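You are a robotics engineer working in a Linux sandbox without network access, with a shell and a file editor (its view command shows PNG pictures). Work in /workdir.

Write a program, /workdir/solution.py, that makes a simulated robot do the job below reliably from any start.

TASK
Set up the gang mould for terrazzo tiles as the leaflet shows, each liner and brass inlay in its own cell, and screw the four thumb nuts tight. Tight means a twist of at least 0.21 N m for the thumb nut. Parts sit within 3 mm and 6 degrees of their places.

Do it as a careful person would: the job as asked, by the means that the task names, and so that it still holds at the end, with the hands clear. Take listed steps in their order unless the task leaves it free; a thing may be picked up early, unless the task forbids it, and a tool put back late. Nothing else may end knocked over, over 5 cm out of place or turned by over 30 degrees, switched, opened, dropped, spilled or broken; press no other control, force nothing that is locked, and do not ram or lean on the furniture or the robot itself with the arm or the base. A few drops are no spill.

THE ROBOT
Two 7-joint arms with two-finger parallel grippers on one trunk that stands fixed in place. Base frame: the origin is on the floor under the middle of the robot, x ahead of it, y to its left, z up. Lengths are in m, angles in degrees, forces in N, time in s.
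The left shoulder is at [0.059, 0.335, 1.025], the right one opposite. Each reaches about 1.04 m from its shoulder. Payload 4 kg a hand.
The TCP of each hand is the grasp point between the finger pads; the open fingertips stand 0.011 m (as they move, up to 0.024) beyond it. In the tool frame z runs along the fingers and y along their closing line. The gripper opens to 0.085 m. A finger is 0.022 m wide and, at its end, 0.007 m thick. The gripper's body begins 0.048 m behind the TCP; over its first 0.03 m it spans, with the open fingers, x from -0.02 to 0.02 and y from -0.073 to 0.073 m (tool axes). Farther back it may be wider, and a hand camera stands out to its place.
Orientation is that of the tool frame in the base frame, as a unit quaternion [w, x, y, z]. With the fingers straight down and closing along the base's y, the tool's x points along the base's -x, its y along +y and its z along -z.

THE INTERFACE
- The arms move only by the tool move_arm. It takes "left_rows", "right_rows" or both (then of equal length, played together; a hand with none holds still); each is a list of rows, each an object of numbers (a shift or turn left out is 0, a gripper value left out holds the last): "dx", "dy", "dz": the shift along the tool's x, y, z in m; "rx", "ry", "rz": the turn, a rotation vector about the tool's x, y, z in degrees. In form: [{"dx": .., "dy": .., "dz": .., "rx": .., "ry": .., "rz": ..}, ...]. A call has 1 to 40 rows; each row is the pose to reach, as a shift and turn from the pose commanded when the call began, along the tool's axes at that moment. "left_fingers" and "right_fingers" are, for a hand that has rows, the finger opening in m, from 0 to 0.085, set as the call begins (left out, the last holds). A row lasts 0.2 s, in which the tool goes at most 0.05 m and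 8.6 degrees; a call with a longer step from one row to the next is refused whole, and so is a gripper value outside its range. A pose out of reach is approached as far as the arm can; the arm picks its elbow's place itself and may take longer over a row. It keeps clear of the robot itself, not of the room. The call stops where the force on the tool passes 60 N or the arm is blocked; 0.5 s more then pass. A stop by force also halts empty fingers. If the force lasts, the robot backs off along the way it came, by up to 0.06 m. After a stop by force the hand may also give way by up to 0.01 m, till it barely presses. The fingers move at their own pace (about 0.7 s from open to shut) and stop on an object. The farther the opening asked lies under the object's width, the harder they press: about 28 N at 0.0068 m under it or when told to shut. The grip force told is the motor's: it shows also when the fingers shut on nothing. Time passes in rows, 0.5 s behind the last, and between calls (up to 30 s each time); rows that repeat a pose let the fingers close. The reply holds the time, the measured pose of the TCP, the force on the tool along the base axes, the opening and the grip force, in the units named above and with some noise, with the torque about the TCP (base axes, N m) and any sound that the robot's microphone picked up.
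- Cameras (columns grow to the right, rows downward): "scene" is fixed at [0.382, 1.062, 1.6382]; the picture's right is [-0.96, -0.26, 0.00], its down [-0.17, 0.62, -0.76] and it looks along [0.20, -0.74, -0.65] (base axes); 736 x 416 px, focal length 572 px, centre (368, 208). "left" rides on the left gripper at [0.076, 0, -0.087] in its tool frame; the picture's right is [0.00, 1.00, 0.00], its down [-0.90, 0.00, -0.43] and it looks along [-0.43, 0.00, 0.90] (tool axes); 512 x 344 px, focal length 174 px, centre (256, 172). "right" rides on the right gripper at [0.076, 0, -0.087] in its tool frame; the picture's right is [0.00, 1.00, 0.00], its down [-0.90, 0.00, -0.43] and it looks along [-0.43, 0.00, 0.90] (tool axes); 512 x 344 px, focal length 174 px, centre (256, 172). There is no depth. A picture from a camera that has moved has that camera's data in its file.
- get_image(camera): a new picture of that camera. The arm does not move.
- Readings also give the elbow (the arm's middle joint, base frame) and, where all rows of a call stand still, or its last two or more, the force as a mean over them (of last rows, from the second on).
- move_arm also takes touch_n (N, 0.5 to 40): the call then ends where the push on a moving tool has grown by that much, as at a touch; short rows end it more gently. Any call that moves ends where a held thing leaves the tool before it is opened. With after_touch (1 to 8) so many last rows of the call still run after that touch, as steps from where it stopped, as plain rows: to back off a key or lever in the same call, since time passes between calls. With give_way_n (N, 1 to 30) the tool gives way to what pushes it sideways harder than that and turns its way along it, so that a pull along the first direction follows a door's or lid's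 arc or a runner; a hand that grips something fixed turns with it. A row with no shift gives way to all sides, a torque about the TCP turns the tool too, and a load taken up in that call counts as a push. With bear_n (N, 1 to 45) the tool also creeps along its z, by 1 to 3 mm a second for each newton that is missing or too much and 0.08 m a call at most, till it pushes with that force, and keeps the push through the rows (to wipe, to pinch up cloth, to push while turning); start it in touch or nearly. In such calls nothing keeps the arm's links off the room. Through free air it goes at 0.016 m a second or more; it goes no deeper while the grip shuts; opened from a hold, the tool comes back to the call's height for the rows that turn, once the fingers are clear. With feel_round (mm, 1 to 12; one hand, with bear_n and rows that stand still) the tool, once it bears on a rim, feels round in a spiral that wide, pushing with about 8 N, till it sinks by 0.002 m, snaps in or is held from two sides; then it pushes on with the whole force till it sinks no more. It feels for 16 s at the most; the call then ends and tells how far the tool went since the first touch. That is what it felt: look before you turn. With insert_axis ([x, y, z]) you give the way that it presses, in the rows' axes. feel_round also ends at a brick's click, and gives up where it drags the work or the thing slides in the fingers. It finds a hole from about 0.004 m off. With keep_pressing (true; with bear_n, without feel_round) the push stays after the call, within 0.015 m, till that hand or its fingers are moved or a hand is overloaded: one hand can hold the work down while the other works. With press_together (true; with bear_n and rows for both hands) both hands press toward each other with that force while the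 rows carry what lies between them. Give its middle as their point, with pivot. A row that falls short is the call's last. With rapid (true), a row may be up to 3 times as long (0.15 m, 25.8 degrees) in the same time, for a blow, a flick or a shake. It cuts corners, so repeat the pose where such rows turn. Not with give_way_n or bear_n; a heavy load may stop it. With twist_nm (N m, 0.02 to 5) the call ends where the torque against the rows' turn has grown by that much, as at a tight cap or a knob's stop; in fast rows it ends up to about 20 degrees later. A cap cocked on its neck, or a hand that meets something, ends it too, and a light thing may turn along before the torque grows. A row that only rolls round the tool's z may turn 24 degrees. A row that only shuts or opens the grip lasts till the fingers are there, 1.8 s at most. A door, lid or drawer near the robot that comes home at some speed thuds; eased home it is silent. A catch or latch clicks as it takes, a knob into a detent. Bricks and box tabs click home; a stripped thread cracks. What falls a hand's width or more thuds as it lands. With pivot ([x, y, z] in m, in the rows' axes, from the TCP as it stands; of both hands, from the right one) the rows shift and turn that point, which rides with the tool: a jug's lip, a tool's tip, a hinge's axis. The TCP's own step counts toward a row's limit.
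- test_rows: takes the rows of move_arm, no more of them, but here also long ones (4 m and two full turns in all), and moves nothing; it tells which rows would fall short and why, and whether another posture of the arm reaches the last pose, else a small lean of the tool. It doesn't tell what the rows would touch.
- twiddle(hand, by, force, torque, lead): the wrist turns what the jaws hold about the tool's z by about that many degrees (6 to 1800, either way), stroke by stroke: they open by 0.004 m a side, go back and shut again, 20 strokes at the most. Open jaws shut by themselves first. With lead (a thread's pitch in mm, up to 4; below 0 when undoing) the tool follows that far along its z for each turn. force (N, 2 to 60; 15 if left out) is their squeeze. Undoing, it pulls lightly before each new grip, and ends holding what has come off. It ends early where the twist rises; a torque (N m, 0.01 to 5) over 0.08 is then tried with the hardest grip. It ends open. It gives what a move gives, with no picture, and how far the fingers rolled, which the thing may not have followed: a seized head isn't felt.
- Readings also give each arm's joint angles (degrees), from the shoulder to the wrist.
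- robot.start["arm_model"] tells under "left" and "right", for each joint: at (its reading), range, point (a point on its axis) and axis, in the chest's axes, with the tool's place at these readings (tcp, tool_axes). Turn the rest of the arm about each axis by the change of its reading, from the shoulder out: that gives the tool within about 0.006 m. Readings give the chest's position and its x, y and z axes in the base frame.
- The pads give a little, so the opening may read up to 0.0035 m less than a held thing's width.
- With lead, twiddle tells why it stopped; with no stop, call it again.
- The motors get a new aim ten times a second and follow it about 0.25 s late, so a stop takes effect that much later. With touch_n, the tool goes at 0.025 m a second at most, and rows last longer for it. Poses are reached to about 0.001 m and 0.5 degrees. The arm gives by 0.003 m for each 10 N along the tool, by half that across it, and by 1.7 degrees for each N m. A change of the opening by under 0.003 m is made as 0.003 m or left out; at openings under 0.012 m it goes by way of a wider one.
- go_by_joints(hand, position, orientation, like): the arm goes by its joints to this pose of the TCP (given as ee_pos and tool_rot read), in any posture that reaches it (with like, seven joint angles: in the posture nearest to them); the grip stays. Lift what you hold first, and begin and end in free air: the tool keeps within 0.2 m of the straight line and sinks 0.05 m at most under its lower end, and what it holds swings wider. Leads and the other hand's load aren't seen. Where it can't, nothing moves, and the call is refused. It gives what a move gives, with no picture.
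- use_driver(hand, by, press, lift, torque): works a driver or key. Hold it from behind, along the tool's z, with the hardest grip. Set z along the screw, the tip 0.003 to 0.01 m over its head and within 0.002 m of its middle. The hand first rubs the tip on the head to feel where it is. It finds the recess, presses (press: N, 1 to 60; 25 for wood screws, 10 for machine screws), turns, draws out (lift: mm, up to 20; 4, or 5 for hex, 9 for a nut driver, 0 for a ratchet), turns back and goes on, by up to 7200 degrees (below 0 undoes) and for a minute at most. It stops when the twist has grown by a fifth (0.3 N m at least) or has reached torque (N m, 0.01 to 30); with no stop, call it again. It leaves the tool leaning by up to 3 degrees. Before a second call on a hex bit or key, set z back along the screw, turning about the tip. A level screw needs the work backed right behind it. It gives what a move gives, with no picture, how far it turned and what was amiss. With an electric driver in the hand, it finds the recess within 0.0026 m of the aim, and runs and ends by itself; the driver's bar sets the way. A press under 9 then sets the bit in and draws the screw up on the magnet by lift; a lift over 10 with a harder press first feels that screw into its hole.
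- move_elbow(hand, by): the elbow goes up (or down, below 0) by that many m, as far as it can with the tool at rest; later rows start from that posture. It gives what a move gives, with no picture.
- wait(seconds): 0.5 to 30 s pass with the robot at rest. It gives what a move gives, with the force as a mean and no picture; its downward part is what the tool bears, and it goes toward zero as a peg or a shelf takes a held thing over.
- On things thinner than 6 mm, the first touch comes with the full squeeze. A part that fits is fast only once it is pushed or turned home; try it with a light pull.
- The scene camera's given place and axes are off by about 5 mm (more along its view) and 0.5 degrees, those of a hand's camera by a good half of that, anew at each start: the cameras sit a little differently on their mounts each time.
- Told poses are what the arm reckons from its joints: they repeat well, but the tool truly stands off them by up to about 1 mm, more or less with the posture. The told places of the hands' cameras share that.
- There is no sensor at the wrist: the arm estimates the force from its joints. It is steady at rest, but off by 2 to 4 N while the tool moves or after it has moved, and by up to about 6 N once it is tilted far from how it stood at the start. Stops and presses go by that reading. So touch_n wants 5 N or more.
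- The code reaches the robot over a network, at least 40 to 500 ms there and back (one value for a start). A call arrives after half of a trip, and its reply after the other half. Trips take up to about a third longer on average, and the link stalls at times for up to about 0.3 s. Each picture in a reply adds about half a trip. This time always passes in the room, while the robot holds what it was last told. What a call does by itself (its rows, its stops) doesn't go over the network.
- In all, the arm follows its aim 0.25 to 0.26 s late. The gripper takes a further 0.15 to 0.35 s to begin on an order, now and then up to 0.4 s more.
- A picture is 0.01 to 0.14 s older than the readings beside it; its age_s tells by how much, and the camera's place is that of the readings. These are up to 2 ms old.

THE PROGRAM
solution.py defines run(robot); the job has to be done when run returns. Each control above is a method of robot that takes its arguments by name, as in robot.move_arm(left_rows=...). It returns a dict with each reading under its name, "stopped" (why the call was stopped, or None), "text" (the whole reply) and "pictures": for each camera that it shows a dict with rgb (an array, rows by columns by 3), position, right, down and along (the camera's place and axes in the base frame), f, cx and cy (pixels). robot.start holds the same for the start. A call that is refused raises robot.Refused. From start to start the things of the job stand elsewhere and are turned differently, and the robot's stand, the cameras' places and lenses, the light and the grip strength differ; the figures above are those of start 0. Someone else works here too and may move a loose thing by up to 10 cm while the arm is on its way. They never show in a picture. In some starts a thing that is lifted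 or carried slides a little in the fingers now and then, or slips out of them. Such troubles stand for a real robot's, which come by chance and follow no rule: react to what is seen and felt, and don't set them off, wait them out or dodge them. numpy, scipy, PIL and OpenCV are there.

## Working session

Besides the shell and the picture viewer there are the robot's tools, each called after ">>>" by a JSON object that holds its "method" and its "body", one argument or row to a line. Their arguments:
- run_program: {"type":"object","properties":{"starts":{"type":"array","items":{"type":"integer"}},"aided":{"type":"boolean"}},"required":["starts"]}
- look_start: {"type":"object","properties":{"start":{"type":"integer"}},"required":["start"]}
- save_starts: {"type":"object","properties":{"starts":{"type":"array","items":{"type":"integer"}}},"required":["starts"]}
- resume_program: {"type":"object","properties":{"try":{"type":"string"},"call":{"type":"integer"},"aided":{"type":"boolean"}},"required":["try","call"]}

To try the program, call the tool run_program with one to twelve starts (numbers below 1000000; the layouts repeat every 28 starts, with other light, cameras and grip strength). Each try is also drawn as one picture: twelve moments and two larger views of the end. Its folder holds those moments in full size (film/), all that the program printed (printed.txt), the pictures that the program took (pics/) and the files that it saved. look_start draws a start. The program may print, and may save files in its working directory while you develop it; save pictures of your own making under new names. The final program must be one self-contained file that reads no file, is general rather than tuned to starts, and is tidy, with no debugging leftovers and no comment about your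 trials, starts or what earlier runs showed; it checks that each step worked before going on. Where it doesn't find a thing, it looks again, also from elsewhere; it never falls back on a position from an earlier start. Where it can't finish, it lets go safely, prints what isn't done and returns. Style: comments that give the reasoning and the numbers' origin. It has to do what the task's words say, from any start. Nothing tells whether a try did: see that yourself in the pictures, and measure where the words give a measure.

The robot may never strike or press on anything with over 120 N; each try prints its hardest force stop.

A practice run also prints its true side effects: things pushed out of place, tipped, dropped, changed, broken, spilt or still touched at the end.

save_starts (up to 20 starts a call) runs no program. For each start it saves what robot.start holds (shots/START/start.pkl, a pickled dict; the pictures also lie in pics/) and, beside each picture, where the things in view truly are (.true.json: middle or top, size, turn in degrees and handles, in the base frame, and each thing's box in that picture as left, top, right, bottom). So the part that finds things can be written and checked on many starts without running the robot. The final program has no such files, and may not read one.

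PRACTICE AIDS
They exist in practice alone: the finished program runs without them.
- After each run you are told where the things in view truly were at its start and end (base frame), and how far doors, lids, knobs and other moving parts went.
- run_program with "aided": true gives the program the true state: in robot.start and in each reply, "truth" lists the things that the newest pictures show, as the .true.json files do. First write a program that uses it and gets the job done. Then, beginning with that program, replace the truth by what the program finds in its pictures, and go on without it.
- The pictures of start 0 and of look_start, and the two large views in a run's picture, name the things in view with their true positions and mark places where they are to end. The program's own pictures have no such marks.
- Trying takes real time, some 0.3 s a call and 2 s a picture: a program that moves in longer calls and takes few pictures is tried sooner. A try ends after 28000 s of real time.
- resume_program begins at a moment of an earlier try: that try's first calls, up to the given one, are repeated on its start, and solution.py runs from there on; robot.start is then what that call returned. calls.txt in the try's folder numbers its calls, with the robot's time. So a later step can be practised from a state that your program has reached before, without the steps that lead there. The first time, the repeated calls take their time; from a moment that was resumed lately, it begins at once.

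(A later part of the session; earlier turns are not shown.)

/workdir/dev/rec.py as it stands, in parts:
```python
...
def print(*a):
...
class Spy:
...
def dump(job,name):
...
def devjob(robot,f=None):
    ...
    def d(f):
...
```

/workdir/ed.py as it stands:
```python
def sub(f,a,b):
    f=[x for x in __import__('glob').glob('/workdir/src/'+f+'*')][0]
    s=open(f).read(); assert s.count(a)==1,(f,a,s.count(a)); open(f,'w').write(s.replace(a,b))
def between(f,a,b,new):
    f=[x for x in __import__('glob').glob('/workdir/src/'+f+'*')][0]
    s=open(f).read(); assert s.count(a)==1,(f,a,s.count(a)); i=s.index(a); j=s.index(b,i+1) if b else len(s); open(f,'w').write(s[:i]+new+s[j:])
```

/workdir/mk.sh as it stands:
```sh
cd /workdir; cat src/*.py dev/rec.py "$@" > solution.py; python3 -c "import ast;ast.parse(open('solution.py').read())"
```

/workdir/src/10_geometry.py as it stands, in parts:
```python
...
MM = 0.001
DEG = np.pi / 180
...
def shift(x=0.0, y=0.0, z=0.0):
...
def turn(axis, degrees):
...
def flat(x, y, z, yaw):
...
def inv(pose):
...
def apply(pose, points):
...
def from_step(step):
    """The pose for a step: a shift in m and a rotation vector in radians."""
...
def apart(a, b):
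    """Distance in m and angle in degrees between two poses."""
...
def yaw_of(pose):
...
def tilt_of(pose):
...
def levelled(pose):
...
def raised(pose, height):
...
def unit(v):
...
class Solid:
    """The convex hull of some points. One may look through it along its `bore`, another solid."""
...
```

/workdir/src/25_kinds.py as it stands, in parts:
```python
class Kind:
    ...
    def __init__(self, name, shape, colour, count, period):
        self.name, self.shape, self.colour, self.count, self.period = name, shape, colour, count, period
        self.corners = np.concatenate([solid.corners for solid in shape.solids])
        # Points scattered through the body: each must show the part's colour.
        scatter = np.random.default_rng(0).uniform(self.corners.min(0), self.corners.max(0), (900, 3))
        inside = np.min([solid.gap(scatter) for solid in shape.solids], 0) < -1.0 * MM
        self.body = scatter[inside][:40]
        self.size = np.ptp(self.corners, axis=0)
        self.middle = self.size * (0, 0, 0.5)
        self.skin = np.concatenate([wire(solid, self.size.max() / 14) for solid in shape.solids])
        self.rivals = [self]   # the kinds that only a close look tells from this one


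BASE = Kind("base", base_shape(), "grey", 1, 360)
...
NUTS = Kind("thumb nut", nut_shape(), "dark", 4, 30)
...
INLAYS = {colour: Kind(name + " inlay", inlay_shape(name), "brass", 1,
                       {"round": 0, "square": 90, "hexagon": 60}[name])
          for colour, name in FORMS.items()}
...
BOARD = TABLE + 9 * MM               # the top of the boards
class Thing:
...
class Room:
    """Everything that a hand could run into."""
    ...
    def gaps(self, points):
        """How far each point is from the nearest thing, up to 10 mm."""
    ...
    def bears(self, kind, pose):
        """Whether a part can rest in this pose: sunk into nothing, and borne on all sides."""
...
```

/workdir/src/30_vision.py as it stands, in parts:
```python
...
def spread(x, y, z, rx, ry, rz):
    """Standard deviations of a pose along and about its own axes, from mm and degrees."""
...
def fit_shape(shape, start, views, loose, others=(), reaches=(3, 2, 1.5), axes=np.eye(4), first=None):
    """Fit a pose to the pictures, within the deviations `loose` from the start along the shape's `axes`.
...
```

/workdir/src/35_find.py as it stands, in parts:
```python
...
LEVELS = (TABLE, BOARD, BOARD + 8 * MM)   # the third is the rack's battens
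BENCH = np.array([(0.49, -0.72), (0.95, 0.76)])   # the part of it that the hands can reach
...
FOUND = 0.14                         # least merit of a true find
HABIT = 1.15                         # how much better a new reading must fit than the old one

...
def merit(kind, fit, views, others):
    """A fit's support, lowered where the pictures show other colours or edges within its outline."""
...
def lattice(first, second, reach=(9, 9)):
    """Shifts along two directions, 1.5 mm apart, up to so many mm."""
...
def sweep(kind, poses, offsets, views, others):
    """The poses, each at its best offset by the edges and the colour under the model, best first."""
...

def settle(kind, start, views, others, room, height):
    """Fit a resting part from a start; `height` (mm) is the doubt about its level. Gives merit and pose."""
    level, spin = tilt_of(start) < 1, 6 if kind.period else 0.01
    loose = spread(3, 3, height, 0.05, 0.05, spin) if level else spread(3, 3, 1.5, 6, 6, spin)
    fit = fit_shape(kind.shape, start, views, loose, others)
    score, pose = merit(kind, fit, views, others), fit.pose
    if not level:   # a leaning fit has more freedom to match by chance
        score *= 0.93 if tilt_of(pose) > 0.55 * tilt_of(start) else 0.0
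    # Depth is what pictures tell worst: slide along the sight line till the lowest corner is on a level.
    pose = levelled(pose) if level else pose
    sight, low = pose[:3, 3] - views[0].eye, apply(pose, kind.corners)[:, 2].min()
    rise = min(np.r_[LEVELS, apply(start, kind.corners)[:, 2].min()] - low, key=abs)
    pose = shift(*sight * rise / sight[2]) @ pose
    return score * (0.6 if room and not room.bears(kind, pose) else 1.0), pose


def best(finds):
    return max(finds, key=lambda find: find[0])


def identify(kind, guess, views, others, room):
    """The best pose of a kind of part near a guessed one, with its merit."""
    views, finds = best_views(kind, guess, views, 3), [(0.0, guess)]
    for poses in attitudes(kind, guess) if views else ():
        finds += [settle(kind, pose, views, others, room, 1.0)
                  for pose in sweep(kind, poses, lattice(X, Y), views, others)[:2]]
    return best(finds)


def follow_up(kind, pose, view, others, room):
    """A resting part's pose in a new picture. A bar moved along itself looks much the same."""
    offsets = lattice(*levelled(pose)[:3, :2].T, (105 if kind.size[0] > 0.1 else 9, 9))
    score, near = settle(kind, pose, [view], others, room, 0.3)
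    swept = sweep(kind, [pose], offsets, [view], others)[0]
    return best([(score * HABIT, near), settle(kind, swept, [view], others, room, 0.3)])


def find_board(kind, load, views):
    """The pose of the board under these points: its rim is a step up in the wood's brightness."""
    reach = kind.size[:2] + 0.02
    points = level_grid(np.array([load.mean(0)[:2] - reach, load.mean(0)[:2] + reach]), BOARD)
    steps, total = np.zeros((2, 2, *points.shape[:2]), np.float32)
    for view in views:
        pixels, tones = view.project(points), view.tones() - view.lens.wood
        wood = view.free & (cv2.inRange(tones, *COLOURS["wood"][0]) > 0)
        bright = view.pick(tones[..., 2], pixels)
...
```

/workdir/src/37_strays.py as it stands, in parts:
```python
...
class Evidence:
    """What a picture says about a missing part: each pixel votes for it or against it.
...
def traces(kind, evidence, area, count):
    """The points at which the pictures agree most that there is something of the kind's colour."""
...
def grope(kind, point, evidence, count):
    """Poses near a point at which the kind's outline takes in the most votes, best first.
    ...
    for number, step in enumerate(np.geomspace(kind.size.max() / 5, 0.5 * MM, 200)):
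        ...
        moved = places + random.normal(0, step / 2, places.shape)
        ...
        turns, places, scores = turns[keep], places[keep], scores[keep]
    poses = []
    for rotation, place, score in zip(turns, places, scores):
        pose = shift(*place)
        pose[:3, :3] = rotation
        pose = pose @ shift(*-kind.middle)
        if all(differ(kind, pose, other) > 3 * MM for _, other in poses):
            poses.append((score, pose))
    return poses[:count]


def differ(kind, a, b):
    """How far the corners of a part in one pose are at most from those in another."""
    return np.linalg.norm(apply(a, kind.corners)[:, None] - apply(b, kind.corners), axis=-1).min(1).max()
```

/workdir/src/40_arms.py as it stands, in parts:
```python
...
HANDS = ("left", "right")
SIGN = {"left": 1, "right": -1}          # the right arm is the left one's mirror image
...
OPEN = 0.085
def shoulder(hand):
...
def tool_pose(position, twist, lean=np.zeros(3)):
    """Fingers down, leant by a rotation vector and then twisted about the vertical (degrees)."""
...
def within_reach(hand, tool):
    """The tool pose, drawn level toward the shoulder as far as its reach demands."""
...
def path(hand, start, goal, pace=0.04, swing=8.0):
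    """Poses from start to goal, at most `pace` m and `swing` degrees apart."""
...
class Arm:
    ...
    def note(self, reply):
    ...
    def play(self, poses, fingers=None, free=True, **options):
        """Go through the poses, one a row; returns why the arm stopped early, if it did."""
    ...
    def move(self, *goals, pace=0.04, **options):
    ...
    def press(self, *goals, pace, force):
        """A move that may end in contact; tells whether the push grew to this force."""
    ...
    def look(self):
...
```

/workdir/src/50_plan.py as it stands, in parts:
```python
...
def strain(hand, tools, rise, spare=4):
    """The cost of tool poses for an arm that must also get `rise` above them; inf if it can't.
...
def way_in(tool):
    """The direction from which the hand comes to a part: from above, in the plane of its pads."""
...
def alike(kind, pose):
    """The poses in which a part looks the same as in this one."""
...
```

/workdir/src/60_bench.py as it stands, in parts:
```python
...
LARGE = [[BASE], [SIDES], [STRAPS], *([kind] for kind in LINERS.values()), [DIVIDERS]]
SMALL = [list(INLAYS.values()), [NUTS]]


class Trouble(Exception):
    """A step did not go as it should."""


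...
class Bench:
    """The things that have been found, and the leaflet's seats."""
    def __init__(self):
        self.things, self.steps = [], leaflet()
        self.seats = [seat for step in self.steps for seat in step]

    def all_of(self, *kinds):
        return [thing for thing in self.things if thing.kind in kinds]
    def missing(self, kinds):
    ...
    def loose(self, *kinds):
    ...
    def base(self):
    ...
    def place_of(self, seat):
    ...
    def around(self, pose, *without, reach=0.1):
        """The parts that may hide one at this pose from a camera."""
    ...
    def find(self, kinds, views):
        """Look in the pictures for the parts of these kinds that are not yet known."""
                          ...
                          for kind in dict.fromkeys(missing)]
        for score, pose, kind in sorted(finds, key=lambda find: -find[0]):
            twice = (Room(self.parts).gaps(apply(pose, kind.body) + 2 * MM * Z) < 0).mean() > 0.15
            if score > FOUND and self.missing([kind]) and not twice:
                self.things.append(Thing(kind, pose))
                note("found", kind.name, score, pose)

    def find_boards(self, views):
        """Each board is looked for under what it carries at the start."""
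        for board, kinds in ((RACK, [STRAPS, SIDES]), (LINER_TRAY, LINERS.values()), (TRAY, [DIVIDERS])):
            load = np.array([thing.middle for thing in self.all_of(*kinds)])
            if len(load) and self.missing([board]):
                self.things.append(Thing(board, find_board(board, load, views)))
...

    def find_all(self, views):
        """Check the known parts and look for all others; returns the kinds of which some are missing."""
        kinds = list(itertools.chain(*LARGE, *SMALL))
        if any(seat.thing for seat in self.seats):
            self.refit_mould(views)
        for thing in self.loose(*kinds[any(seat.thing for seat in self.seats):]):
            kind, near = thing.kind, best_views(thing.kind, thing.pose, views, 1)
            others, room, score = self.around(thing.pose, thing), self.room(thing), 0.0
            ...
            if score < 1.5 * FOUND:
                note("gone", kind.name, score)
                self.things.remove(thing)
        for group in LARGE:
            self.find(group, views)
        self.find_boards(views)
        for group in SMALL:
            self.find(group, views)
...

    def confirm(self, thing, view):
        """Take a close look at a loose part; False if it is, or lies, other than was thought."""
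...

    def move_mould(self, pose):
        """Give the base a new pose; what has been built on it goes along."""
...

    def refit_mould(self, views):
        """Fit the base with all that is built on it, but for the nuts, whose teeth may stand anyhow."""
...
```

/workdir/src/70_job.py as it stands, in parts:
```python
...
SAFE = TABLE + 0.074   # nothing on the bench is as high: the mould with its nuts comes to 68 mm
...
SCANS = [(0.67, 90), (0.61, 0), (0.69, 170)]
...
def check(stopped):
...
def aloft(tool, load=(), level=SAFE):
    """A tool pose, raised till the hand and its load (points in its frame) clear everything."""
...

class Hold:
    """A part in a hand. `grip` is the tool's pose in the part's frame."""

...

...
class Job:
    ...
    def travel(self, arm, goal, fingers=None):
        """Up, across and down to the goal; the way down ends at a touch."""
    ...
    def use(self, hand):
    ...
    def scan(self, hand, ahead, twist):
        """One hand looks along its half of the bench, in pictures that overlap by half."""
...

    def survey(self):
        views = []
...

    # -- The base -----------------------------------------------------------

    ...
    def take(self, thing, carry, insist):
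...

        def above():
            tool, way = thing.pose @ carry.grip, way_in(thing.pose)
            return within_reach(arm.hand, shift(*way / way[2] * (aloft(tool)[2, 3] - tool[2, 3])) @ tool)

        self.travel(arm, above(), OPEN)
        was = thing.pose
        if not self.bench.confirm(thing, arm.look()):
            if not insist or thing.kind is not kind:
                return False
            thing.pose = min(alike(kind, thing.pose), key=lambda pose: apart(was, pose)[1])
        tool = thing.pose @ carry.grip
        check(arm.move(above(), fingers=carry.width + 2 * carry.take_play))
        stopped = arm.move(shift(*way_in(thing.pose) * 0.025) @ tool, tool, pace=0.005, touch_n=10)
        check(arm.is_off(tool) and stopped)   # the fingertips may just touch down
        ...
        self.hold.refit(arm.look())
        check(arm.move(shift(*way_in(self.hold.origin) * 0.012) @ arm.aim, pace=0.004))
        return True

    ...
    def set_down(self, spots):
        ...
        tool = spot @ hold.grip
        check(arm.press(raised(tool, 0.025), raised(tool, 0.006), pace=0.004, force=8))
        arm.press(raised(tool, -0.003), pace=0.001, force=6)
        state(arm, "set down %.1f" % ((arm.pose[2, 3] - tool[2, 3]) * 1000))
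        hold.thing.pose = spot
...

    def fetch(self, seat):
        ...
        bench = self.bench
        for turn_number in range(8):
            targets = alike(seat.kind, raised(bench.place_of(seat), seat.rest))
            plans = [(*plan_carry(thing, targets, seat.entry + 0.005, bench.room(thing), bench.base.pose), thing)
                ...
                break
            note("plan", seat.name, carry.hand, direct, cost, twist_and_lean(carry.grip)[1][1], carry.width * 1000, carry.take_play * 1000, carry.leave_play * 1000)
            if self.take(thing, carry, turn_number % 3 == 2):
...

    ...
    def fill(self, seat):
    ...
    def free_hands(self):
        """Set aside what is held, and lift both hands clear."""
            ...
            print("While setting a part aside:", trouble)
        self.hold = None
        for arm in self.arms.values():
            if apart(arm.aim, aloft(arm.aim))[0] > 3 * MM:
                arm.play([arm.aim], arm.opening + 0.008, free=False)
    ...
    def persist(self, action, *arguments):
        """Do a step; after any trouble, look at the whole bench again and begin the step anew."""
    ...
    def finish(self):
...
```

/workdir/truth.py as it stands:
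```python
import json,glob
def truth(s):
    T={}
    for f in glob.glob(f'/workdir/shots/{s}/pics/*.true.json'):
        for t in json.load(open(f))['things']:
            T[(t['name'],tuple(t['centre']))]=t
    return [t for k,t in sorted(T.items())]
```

View /workdir/v/a.png

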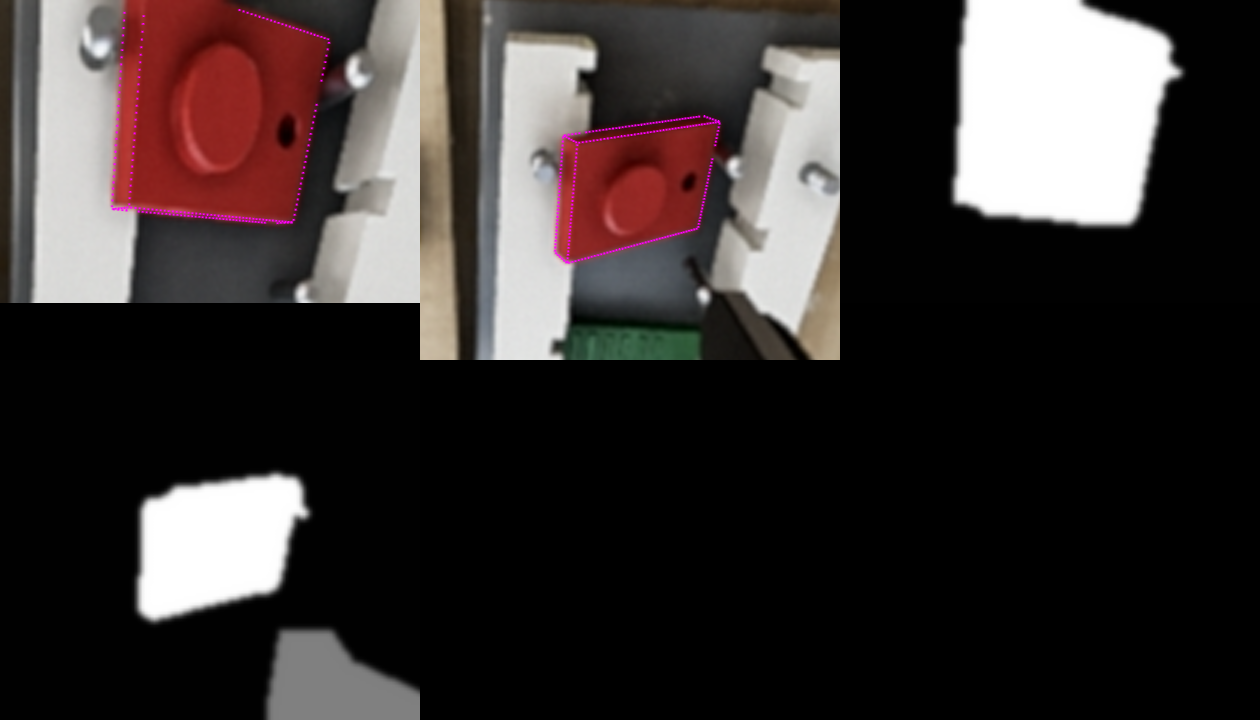

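```bash
cd /workdir && cat > p4.py <<'EOF'
from ed import *
between('37','    poses = []\n    for rotation, place, score',None,'''    poses = []
    for rotation, place in zip(turns, places):
        pose = shift(*place)
        pose[:3, :3] = rotation
        pose = pose @ shift(*-kind.middle)
        if all(differ(kind, pose, other) > 3 * MM for other in poses):
            poses.append(pose)
    return poses[:count]


def differ(kind, a, b):
    """How far the corners of a part in one pose are at most from those in another."""
    return np.linalg.norm(apply(a, kind.corners)[:, None] - apply(b, kind.corners), axis=-1).min(1).max()


def flipped(kind, pose):
    """The poses in which a part's main body has the same outline as in this one."""
    core = shift(*kind.shape.solids[0].middle)
    return [pose @ core @ turn(axis, 180) @ inv(core) for axis in (X, Y, Z)]


def squared(kind, pose):
    """A pose that is close to one of the part's ways to lie on a level, made exactly that."""
    faces = kind.hull.normals @ pose[:3, :3].T
    down = faces[faces[:, 2].argmin()]
    if down[2] < -np.cos(4 * DEG):
        middle = shift(*apply(pose, kind.middle))
        pose = middle @ from_step(np.r_[0, 0, 0, np.cross(Z, down)]) @ inv(middle) @ pose
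    # A part that is the same either way up is taken to be upright.
    return flipped(kind, pose)[1] if kind.reversible and tilt_of(pose) > 90 else pose


def locate(kind, point, evidence, others, room):
    """The best pose of a part that lies near a point in any attitude, with its merit."""
    views = [one.view for one in evidence]

    def refined(start, doubt):
        fit = fit_shape(kind.shape, start, views, doubt, others, (4, 3, 2, 1.5), shift(*kind.middle))
        return merit(kind, fit, views, others) * (1.0 if room.bears(kind, fit.pose) else 0.6), fit.pose

    doubt, starts = spread(3, 3, 3, 8, 8, 8), grope(kind, point, evidence, 8)
    finds = [refined(pose, doubt) for start in starts for pose in [start] + flipped(kind, start)]
    finds += [refined(pose, doubt) for pose in [best(finds)[1]] + flipped(kind, best(finds)[1])]
    score, pose = best(finds)
    return score, squared(kind, pose)
''')
sub('25','''        self.rivals = [self]''','''        self.hull, self.reversible = Solid(self.corners), colour in ("white", "brass") or name == "strap"
        self.rivals = [self]''')
# settle / follow_up keep the attitude of a known part
between('35','def settle(','def best(','''def settle(kind, start, views, others, room, doubt):
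    """Fit a resting part from a start, within a doubt along the room's axes. Gives merit and pose."""
    axes = inv(start) @ shift(*apply(start, kind.middle))
    fit = fit_shape(kind.shape, start, views, doubt * (1, 1, 1, 1, 1, 1 if kind.period or askew(start) else 0.01), others, axes=axes)
    score, pose = merit(kind, fit, views, others), fit.pose
    if doubt is LEANING:   # it has more freedom to match by chance
        score *= 0.93 if tilt_of(pose) > 0.55 * tilt_of(start) else 0.0
    else:
        pose = shift(*apply(pose, kind.middle)) @ turn(Z, yaw_of(pose @ inv(start))) @ inv(axes)
    # Depth is what pictures tell worst: slide along the sight line till the lowest corner is on a level.
    sight, low = pose[:3, 3] - views[0].eye, apply(pose, kind.corners)[:, 2].min()
    rise = min(np.r_[LEVELS, apply(start, kind.corners)[:, 2].min()] - low, key=abs)
    pose = shift(*sight * rise / sight[2]) @ pose
    return score * (0.6 if room and not room.bears(kind, pose) else 1.0), pose


''')
sub('35','''HABIT = 1.15  ''','''STANDING = spread(3, 3, 1, 0.05, 0.05, 6)   # doubts about a first guess, and about a part seen before
LEANING = spread(3, 3, 1.5, 6, 6, 6)
KNOWN = spread(3, 3, 0.3, 0.05, 0.05, 6)
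HABIT = 1.15  ''')
sub('35','settle(kind, pose, views, others, room, 1.0)','settle(kind, pose, views, others, room, LEANING if tilt_of(pose) > 1 else STANDING)')
between('35','    offsets = lattice(*levelled(pose)','def find_board','''    along = unit(pose[:3, 0] * (1, 1, 0)) if kind.size[0] > 0.1 else X
    offsets = lattice(along, np.cross(Z, along), (105 if kind.size[0] > 0.1 else 9, 9))
    score, near = settle(kind, pose, [view], others, room, KNOWN)
    swept = sweep(kind, [pose], offsets, [view], others)[0]
    return best([(score * HABIT, near), settle(kind, swept, [view], others, room, KNOWN)])


''')
sub('60','''                self.things.append(Thing(kind, pose))
                note("found"''','''                self.things.append(Thing(kind, pose, not self.begun and not askew(pose)))
                note("found"''')
sub('60','''        self.seats = [seat for step in self.steps for seat in step]
''','''        self.seats = [seat for step in self.steps for seat in step]
        self.begun = False   # once parts have been handled, they may have fallen
''')
sub('60','''                note("gone", kind.name, score)
                self.things.remove(thing)
''','''                note("gone", kind.name, score)
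                self.things.remove(thing)
            thing.sure &= not askew(thing.pose)
''')
between('60','    def confirm(','    def move_mould','''    def strays(self, kind, views):
        """Points at which a missing part may lie."""
        found = traces(kind, [Evidence(view, kind.colour, self.things) for view in views], BENCH, 3)
        note("traces", kind.name, *np.round(found, 3))
        return [trace[:3] for trace in found]

    def examine(self, kind, point, views):
        """Look for a missing part of this kind or its rivals near a point, in pictures from all round it."""
        if np.linalg.norm(point - self.base.middle) < 0.2 and kind is not BASE:
            self.refit_mould(views)
        evidence, room = [Evidence(view, kind.colour, self.things) for view in views], self.room()
        reach = kind.size.max() / 4 + 0.02
        for trace in traces(kind, evidence, np.array([point[:2] - reach, point[:2] + reach]), 1):
            point = trace[:3]
        others, finds = self.around(shift(*point)), []
        for rival in dict.fromkeys(self.missing(kind.rivals)):
            score, pose = locate(rival, point, evidence, others, room)
            guess = flat(*apply(pose, rival.middle)[:2], BOARD, yaw_of(pose))
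            finds += [(score, pose, rival), (*identify(rival, guess, views, others, room), rival)]
            for seat in self.seats:
                if seat.kind is rival and not seat.thing and (not seat.on or seat.on.thing):
                    place = self.place_of(seat)
                    if np.linalg.norm(place[:3, 3] - point) < reach:
                        fit = fit_shape(rival.shape, place, views, spread(1, 1, 0.5, 0.3, 0.3, 2), others)
                        finds.append((HABIT * merit(rival, fit, views, others), fit.pose, rival))
        note("examined", kind.name, *[find[0] for find in finds], best(finds)[1])
        self.add(*best(finds), True)

    def confirm(self, thing, view):
        """Take a close look at a loose part; False if it is, or lies, other than was thought."""
        kind, was = thing.kind, thing.pose
        others, room = self.around(was, thing), self.room(thing)
        finds = [(*follow_up(kind, was, view, others, room), kind)]
        finds += [(*identify(rival, was, [view], others, room), rival) for rival in kind.rivals
                  if not askew(was) and (self.loose(rival) or self.missing([rival]))]
        note("confirm", kind.name, *[find[0] for find in finds], inv(was) @ best(finds)[1])
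        score, pose, seen = best(finds)
        if score < FOUND:
            raise Trouble(f"the {kind.name} is not where it was")
        for other in self.loose(seen) if seen is not kind else ():
            other.kind = kind
        thing.kind, thing.pose = seen, min(alike(seen, pose), key=lambda pose: apart(was, pose)[1])
        thing.sure = askew(pose) == askew(was)
        return seen is kind and max(apart(was, thing.pose) / np.array([4 * MM, 6])) < 1

''')
between('60','''        for score, pose, kind in sorted(finds''','    def find_boards','''        for score, pose, kind in sorted(finds, key=lambda find: -find[0]):
            self.add(score, pose, kind, not self.begun and not askew(pose))

    def add(self, score, pose, kind, sure):
        """Take a find for true if it is good enough and isn't a known part over again."""
        twice = (Room(self.parts).gaps(apply(pose, kind.body) + 2 * MM * Z) < 0).mean() > 0.15
        if score > FOUND and self.missing([kind]) and not twice:
            self.things.append(Thing(kind, pose, sure))
            note("found", kind.name, score, pose)

''')
between('70','    def survey(self):','    # -- The base','''    def inspect(self, kind, point):
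        """Look at a point from three sides, to find a missing part there however it lies."""
        arm, views = self.use(HANDS[int(point[1] < 0)]), []
        for tool in viewpoints(arm.hand, point):
            self.travel(arm, tool, OPEN)
            views.append(arm.look())
        self.bench.examine(kind, point, views)

    def make_sure(self, *kinds):
        for thing in self.bench.loose(*kinds):
            if not thing.sure:
                self.bench.things.remove(thing)
                self.inspect(thing.kind, thing.middle)

    def survey(self):
        """Check the known parts and look for all others, from new sides while any is missing."""
        bench, views = self.bench, []
        for ahead, twist in SCANS:
            views += [view for hand in HANDS for view in self.scan(hand, ahead, twist)]
            bench.find_all(views)
            if bench.missing([BASE]):
                continue
            self.make_sure(*PARTS)
            for kind in dict.fromkeys(bench.missing(PARTS)):
                for point in bench.strays(kind, views):
                    if bench.missing([kind]):
                        self.inspect(kind, point)
            if not bench.missing(PARTS):
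                return
            note("missing", *[kind.name for kind in bench.missing(PARTS)])
        if bench.missing([BASE]):
            raise Trouble("the base is not to be found")

''')
sub('70','''class Hold:''','''def viewpoints(hand, point):
    """Three tool poses that point at a place, each with the camera on another side of it."""
    outward = unit((point - shoulder(hand)) * (1, 1, 0))
    for twist in (-10, 85, 180):
        tools = np.array([
            aloft(shift(*point) @ turn(np.cross(outward, Z), lean) @ tool_pose((0, 0, 0), twist * SIGN[hand])
                  @ shift(z=min(point[2] - SAFE, 0) / np.cos(lean * DEG))) for lean in range(0, 41, 5)])
        yield within_reach(hand, tools[np.minimum(strain(hand, tools, 0), 9 - np.arange(9) / 9).argmin()])


class Hold:''')
sub('60','''class Trouble(''','''class Trouble(''')
sub('60','''SMALL = [list(INLAYS.values()), [NUTS]]
''','''SMALL = [list(INLAYS.values()), [NUTS]]
PARTS = list(itertools.chain(*LARGE, *SMALL))[1:]
''')
between('60','    def find_all(','''            kind, near =''','''    def find_all(self, views):
        """Check the known parts and look for all others, as they would lie if nothing had fallen."""
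        built = any(seat.thing for seat in self.seats)
        if built:
            self.refit_mould(views)
        for thing in self.loose(*PARTS, *[BASE] * (not built)):
''')
sub('60','''            self.find(group, views)
        return self.missing(kinds)
''','''            self.find(group, views)
''')
between('70','''        def above():''','''        tool = thing.pose @ carry.grip
        check(arm.move(above(), fingers''','''        def above():
            tool = thing.pose @ carry.grip
            way = way_in(tool)
            return within_reach(arm.hand, shift(*way / way[2] * (aloft(tool)[2, 3] - tool[2, 3])) @ tool)

        thing.pose, self.bench.begun = carry.origin, True
        self.travel(arm, above(), OPEN)
        if not self.bench.confirm(thing, arm.look()) and not (insist and thing.kind is kind and thing.sure):
            return False
''')
sub('70','carry.width + 2 * carry.take_play))','carry.width + 2 * carry.play))')
sub('70','shift(*way_in(thing.pose) * 0.025)','shift(*way_in(tool) * 0.025)')
sub('70','shift(*way_in(self.hold.origin) * 0.012)','shift(*way_in(tool) * 0.012)')
sub('70','carry.take_play * 1000, carry.leave_play * 1000)','carry.play * 1000, tilt_of(carry.origin), tilt_of(carry.target))')
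sub('70','''        check(arm.press(raised(tool, 0.025), raised(tool, 0.006), pace=0.004, force=8))
        arm.press(raised(tool, -0.003), pace=0.001, force=6)
''','''        if not arm.press(raised(tool, 0.025), raised(tool, 0.006), pace=0.004, force=8):
            arm.press(raised(tool, -0.003), pace=0.001, force=6)
        if hold.lost or arm.pose[2, 3] > tool[2, 3] + 0.008:
            raise Trouble(f"the {hold.thing.kind.name} did not get down to its spot")
''')
sub('70','''        for turn_number in range(8):
''','''        for turn_number in range(12):
            self.make_sure(seat.kind)
''')
sub('70','''        self.hold = None
        for arm in self.arms.values():
            if apart''','''        if self.hold:   # it has fallen, or will now
            self.bench.things.remove(self.hold.thing)
        self.hold = None
        for arm in self.arms.values():
            if apart''')
EOF
python3 p4.py && python3 t25.py 0 1 2 3 7 8 11 13 14 19 22 24
```

```text
0 29 [] [] 30 
    bas 33/3 blu 55/8 div 27/7 gre 41/0 hex 42/41 red 45/0 rou 54/34 slo 48/9 squ 47/25 str 49/5 thu 33/23 yel 44/0
1 29 [] [] 33 
    bas 36/2 blu 43/7 div 28/11 gre 43/6 hex 43/32 red 50/0 rou 49/35 slo 55/10 squ 45/22 str 50/10 thu 27/24 yel 54/0
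2 29 [] [] 31 
    bas 35/2 blu 55/8 div 27/11 gre 53/0 hex 39/36 red 43/0 rou 50/33 slo 48/3 squ 44/20 str 47/9 thu 48/26 yel 54/0
3 29 [] [] 31 
    bas 29/2 blu 40/7 div 27/8 gre 57/0 hex 35/35 red 47/0 rou 41/30 slo 46/5 squ 41/22 str 38/17 thu 35/21 yel 42/0
7 29 [] [] 31 
    bas 34/2 blu 45/6 div 28/4 gre 49/0 hex 38/31 red 45/0 rou 42/34 slo 46/9 squ 45/22 str 47/7 thu 30/29 yel 47/0
8 29 [] [('hexagon inlay', 3.3, 20, 18)] 32 
    bas 35/3 blu 43/9 div 30/9 gre 47/0 hex 37/36 red 50/0 rou 49/30 slo 50/4 squ 48/23 str 37/9 thu 49/32 yel 48/0
11 29 [] [] 30 
    bas 36/2 blu 55/8 div 32/9 gre 42/0 hex 42/39 red 47/0 rou 51/34 slo 53/5 squ 47/22 str 55/8 thu 54/31 yel 53/0
13 29 [] [] 30 
    bas 27/3 blu 38/8 div 28/10 gre 44/0 hex 42/27 red 45/0 rou 38/34 slo 51/7 squ 40/21 str 39/9 thu 48/24 yel 44/0
14 29 [] [] 31 
    bas 31/2 blu 47/9 div 31/12 gre 41/0 hex 46/41 red 53/0 rou 52/40 slo 46/4 squ 42/25 str 49/8 thu 49/22 yel 48/0
19 29 [] [] 29 
    bas 22/2 blu 48/7 div 23/9 gre 54/0 hex 38/28 red 45/0 rou 37/33 slo 61/12 squ 40/26 str 38/8 thu 32/31 yel 41/0
22 29 [] [] 32 
    bas 22/1 blu 45/8 div 33/5 gre 41/0 hex 40/40 red 44/0 rou 52/34 slo 45/8 squ 45/24 str 47/5 thu 51/30 yel 40/4
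24 29 [] [('round inlay', 4.3, 25, 22), ('slotted side', 3.4, 6, 5)] 32 
    bas 28/2 blu 52/6 div 30/6 gre 41/0 hex 30/21 red 43/0 rou 28/27 slo 47/10 squ 31/17 str 42/7 thu 40/15 yel 48/0
```

```bash
cd /workdir && cat > dev/drop.py <<'EOF'
RNG=np.random.default_rng(0); WANT=[False]; TRUTH=[]
_travel=Job.travel
def travel(self,arm,goal,fingers=None):
    if self.hold and self.hold.arm is arm and WANT[0] and apart(arm.aim,goal)[0]>.05:
        WANT[0]=False; load=self.hold.load
        start,end=(within_reach(arm.hand,aloft(t,load)) for t in (arm.aim,goal))
        across=[aloft(p,load,SAFE-.003) for p in path(arm.hand,start,end)]
        check(arm.play(path(arm.hand,arm.aim,start,.02)))
        k=int(RNG.integers(len(across)))
        if k: check(arm.play(across[:k]))
        arm.play((across[k:]+[end]*3)[:3],self.hold.width+.012); arm.play([arm.aim],0.0,free=False)
        raise Trouble('TEST DROP of %s at %d/%d'%(self.hold.thing.kind.name,k,len(across)))
    _travel(self,arm,goal,fingers)
Job.travel=travel
_examine=Bench.examine
def examine(self,kind,point,views):
    pickle.dump((kind.name,point,[(t.kind.name,t.pose) for t in self.things],[self.things.index(s.thing) if s.thing else None for s in self.seats],JOB[0].robot.n),open('ex_%d.pkl'%JOB[0].robot.n,'wb'))
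    n=len(self.things); _examine(self,kind,point,views)
    T=[t for t in JOB[0].robot.last.get('truth') or [] if kind.name.split()[-1] in t['name']]
    got=self.things[-1] if len(self.things)>n else None; p=got.middle if got else point
    t=min(T,key=lambda t:np.linalg.norm(p-t['centre']),default=None)
    print('   ex',JOB[0].robot.n,kind.name,(p*1000).round(),'%s tilt %.0f'%(got.kind.name[:3],tilt_of(got.pose)) if got else 'NOTHING','true',t and (t['name'][:3],((t['centre']-p)*1000).round().tolist(),t['tilt']))
Bench.examine=examine
def run(robot):
    global RNG
    RNG=np.random.default_rng(int(robot.start['left_ee_pos'][0]*1e4)+SEED)
    job=devjob(robot)
    try:
        job.persist(job.begin); job.persist(job.slide_base); dump(job,'base')
        for i,seat in enumerate(job.bench.seats):
            if seat.on and not seat.on.thing: continue
            WANT[0]=RNG.random()<PROB.get(seat.kind.name.split()[-1],0)
            for attempt in range(4):
                try:
                    if attempt: job.free_hands(); job.survey()
                    if not job.bench.loose(seat.kind) and attempt>1: break
                    job.fill(seat); break
                except (Trouble,robot.Refused) as e: print(f"{job.readings['time_s']:.0f} s #{job.robot.n}:",e)
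            dump(job,i)
            if not seat.thing:
                print('GAVE UP',seat.name); job.free_hands()
                if not job.bench.loose(seat.kind): seat.kind.count-=1
    except Exception:
        import traceback; traceback.print_exc(file=sys.stdout)
    job.finish()
    builtins.print('seats',sum(bool(s.thing) for s in job.bench.seats),'cpu',round(time.process_time()))
EOF
echo "SEED=0; PROB=dict(side=.3,liner=.5,inlay=.6,divider=.5,strap=.4,nut=.5)" > dev/par.py; bash mk.sh dev/drop.py dev/par.py
```

```text
(no output)
```

>>> {"method": "run_program", "body": {
  "starts": [0,7,8],
  "aided": true
}}

```text
start 0: the program ran to its end; ended at 1125 s after 425 calls; force stops 0; side effects: none; picture: runs/030_start0/film.png
truly, at the start (base frame, m): gang mould base middle [0.754, 0.025, 0.767], turned -89.0 degrees; slotted side middle [0.689, 0.262, 0.771], turned 2.0 degrees; clamp strap middle [0.684, 0.434, 0.761], turned 2.0 degrees; slotted side middle [0.688, 0.319, 0.771], turned 2.0 degrees; clamp strap middle [0.686, 0.377, 0.761], turned 2.0 degrees; divider middle [0.585, -0.195, 0.77], turned -90.0 degrees; divider middle [0.635, -0.195, 0.77], turned -90.0 degrees; divider middle [0.685, -0.195, 0.77], turned -90.0 degrees; divider middle [0.735, -0.195, 0.77], turned -90.0 degrees; divider middle [0.785, -0.195, 0.77], turned -90.0 degrees; round inlay middle [0.765, -0.284, 0.758], turned -90.0 degrees; red liner middle [0.531, -0.081, 0.755], turned 14.0 degrees; square inlay middle [0.536, -0.179, 0.755], turned -13.0 degrees; blue liner middle [0.574, 0.166, 0.756], turned -86.0 degrees; green liner middle [0.61, -0.07, 0.755], turned -14.0 degrees; hexagon inlay middle [0.814, -0.287, 0.758],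 turned -91.0 degrees
truly, at the end (base frame, m): gang mould base middle [0.754, 0.025, 0.767], turned -89.0 degrees; slotted side middle [0.689, 0.262, 0.771], turned 2.0 degrees; clamp strap middle [0.684, 0.434, 0.761], turned 2.0 degrees; slotted side middle [0.688, 0.319, 0.771], turned 2.0 degrees; clamp strap middle [0.686, 0.377, 0.761], turned 2.0 degrees; divider middle [0.785, -0.195, 0.77], turned -90.0 degrees; round inlay middle [0.765, -0.284, 0.758], turned -90.0 degrees; red liner middle [0.531, -0.081, 0.755], turned 14.0 degrees; blue liner middle [0.574, 0.166, 0.756], turned -86.0 degrees; green liner middle [0.61, -0.07, 0.755], turned -14.0 degrees; hexagon inlay middle [0.814, -0.287, 0.758], turned -91.0 degrees; yellow liner middle [0.59, 0.084, 0.756], turned -90.0 degrees; thumb nut middle [0.536, -0.36, 0.752], turned -18.0 degrees; thumb nut middle [0.76, -0.475, 0.747], turned 102.0 degrees; bar board middle [0.687, 0.348, 0.748], turned -88.0 degrees; divider board middle [0.685, -0.26, 0.748], turned -90.0 degrees
Traceback (most recent call last):
  File "solution.py", line 2451, in run
    job.persist(job.begin); job.persist(job.slide_base); dump(job,'base')
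    ~~~~~~~~~~~^^^^^^^^^^^
  File "solution.py", line 2330, in persist
    raise Trouble(last)
<run_path>.Trouble: the arm fell short
seats 0 cpu 117

start 7: the program ran to its end; ended at 4100 s after 1887 calls; force stops 0; side effects: none; picture: runs/030_start7/film.png
truly, at the start (base frame, m): gang mould base middle [0.754, 0.145, 0.767], turned -89.0 degrees; slotted side middle [0.761, 0.595, 0.754], turned 176.0 degrees; clamp strap middle [0.678, 0.542, 0.761], turned -2.0 degrees; slotted side middle [0.674, 0.427, 0.771], turned -2.0 degrees; clamp strap middle [0.676, 0.485, 0.761], turned -2.0 degrees; divider middle [0.585, -0.095, 0.77], turned -90.0 degrees; divider middle [0.635, -0.095, 0.77], turned -90.0 degrees; divider middle [0.685, -0.095, 0.77], turned -90.0 degrees; divider middle [0.735, -0.095, 0.77], turned -90.0 degrees; divider middle [0.785, -0.095, 0.77], turned -90.0 degrees; round inlay middle [0.537, -0.151, 0.756], turned -118.0 degrees; red liner middle [0.525, 0.104, 0.753], turned 175.0 degrees; square inlay middle [0.586, -0.214, 0.758], turned 26.0 degrees; blue liner middle [0.571, 0.273, 0.756], turned -132.0 degrees; green liner middle [0.559, 0.014, 0.755], turned 177.0 degrees; hexagon inlay middle [0.685, -0.184, 0.758], turned -90.0 degrees
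truly, at the end (base frame, m): gang mould base middle [0.725, 0.163, 0.767], turned -89.0 degrees; slotted side middle [0.776, 0.165, 0.765], turned 91.0 degrees; clamp strap middle [0.775, 0.164, 0.783], turned -89.0 degrees; slotted side middle [0.674, 0.162, 0.765], turned -89.0 degrees; clamp strap middle [0.694, 0.185, 0.787], turned -88.0 degrees; divider middle [0.725, 0.222, 0.773], turned -179.0 degrees; divider middle [0.723, 0.28, 0.773], turned -178.0 degrees; divider middle [0.646, -0.019, 0.753], turned -151.0 degrees; divider middle [0.726, 0.164, 0.773], turned -179.0 degrees; divider middle [0.728, 0.105, 0.773], turned -178.0 degrees; round inlay middle [0.715, 0.25, 0.769], turned -118.0 degrees; red liner middle [0.723, 0.25, 0.758], turned -88.0 degrees; square inlay middle [0.717, 0.192, 0.769], turned 2.0 degrees; blue liner middle [0.724, 0.193, 0.758], turned -88.0 degrees; green liner middle [0.726, 0.134, 0.757], turned -89.0 degrees; hexagon inlay middle [0.708, -0.004, 0.756], turned 36.0 degrees
seats 17 cpu 416

start 8: the program ran to its end; ended at 6066 s after 2400 calls; force stops 0; side effects: none; picture: runs/030_start8/film.png
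truly, at the start (base frame, m): gang mould base middle [0.747, -0.073, 0.767], turned 95.0 degrees; slotted side middle [0.685, 0.164, 0.771], turned 0.0 degrees; clamp strap middle [0.685, 0.336, 0.761], turned 0.0 degrees; slotted side middle [0.685, 0.221, 0.771], turned 0.0 degrees; clamp strap middle [0.685, 0.279, 0.761], turned 0.0 degrees; divider middle [0.585, -0.295, 0.77], turned -90.0 degrees; divider middle [0.635, -0.295, 0.77], turned -90.0 degrees; divider middle [0.685, -0.295, 0.77], turned -90.0 degrees; divider middle [0.735, -0.295, 0.77], turned -90.0 degrees; divider middle [0.785, -0.295, 0.77], turned -90.0 degrees; round inlay middle [0.756, -0.397, 0.758], turned -7.0 degrees; red liner middle [0.523, -0.139, 0.753], turned -177.0 degrees; square inlay middle [0.593, -0.374, 0.758], turned 142.0 degrees; blue liner middle [0.561, 0.061, 0.756], turned 155.0 degrees; green liner middle [0.61, -0.178, 0.755], turned 14.0 degrees; hexagon inlay middle [0.838, -0.418, 0.755], turned -18.0 degrees
truly, at the end (base frame, m): gang mould base middle [0.73, -0.083, 0.767], turned 88.0 degrees; slotted side middle [0.679, -0.08, 0.765], turned -92.0 degrees; clamp strap middle [0.78, -0.085, 0.783], turned 88.0 degrees; slotted side middle [0.779, -0.085, 0.765], turned 87.0 degrees; clamp strap middle [0.679, -0.08, 0.784], turned -92.0 degrees; divider middle [0.728, -0.14, 0.772], turned -3.0 degrees; divider middle [0.724, -0.198, 0.772], turned -2.0 degrees; divider middle [0.741, 0.089, 0.744], turned 177.0 degrees; divider middle [0.729, -0.082, 0.772], turned 177.0 degrees; divider middle [0.731, -0.024, 0.772], turned -3.0 degrees; red liner middle [0.726, -0.169, 0.758], turned 87.0 degrees; square inlay middle [0.694, -0.219, 0.766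], turned -120.0 degrees; blue liner middle [0.729, -0.111, 0.758], turned 88.0 degrees; green liner middle [0.731, -0.053, 0.757], turned 88.0 degrees; hexagon inlay middle [0.741, 0.004, 0.769], turned -31.0 degrees; yellow liner middle [0.733, 0.004, 0.758], turned 87.0 degrees
seats 17 cpu 609
```

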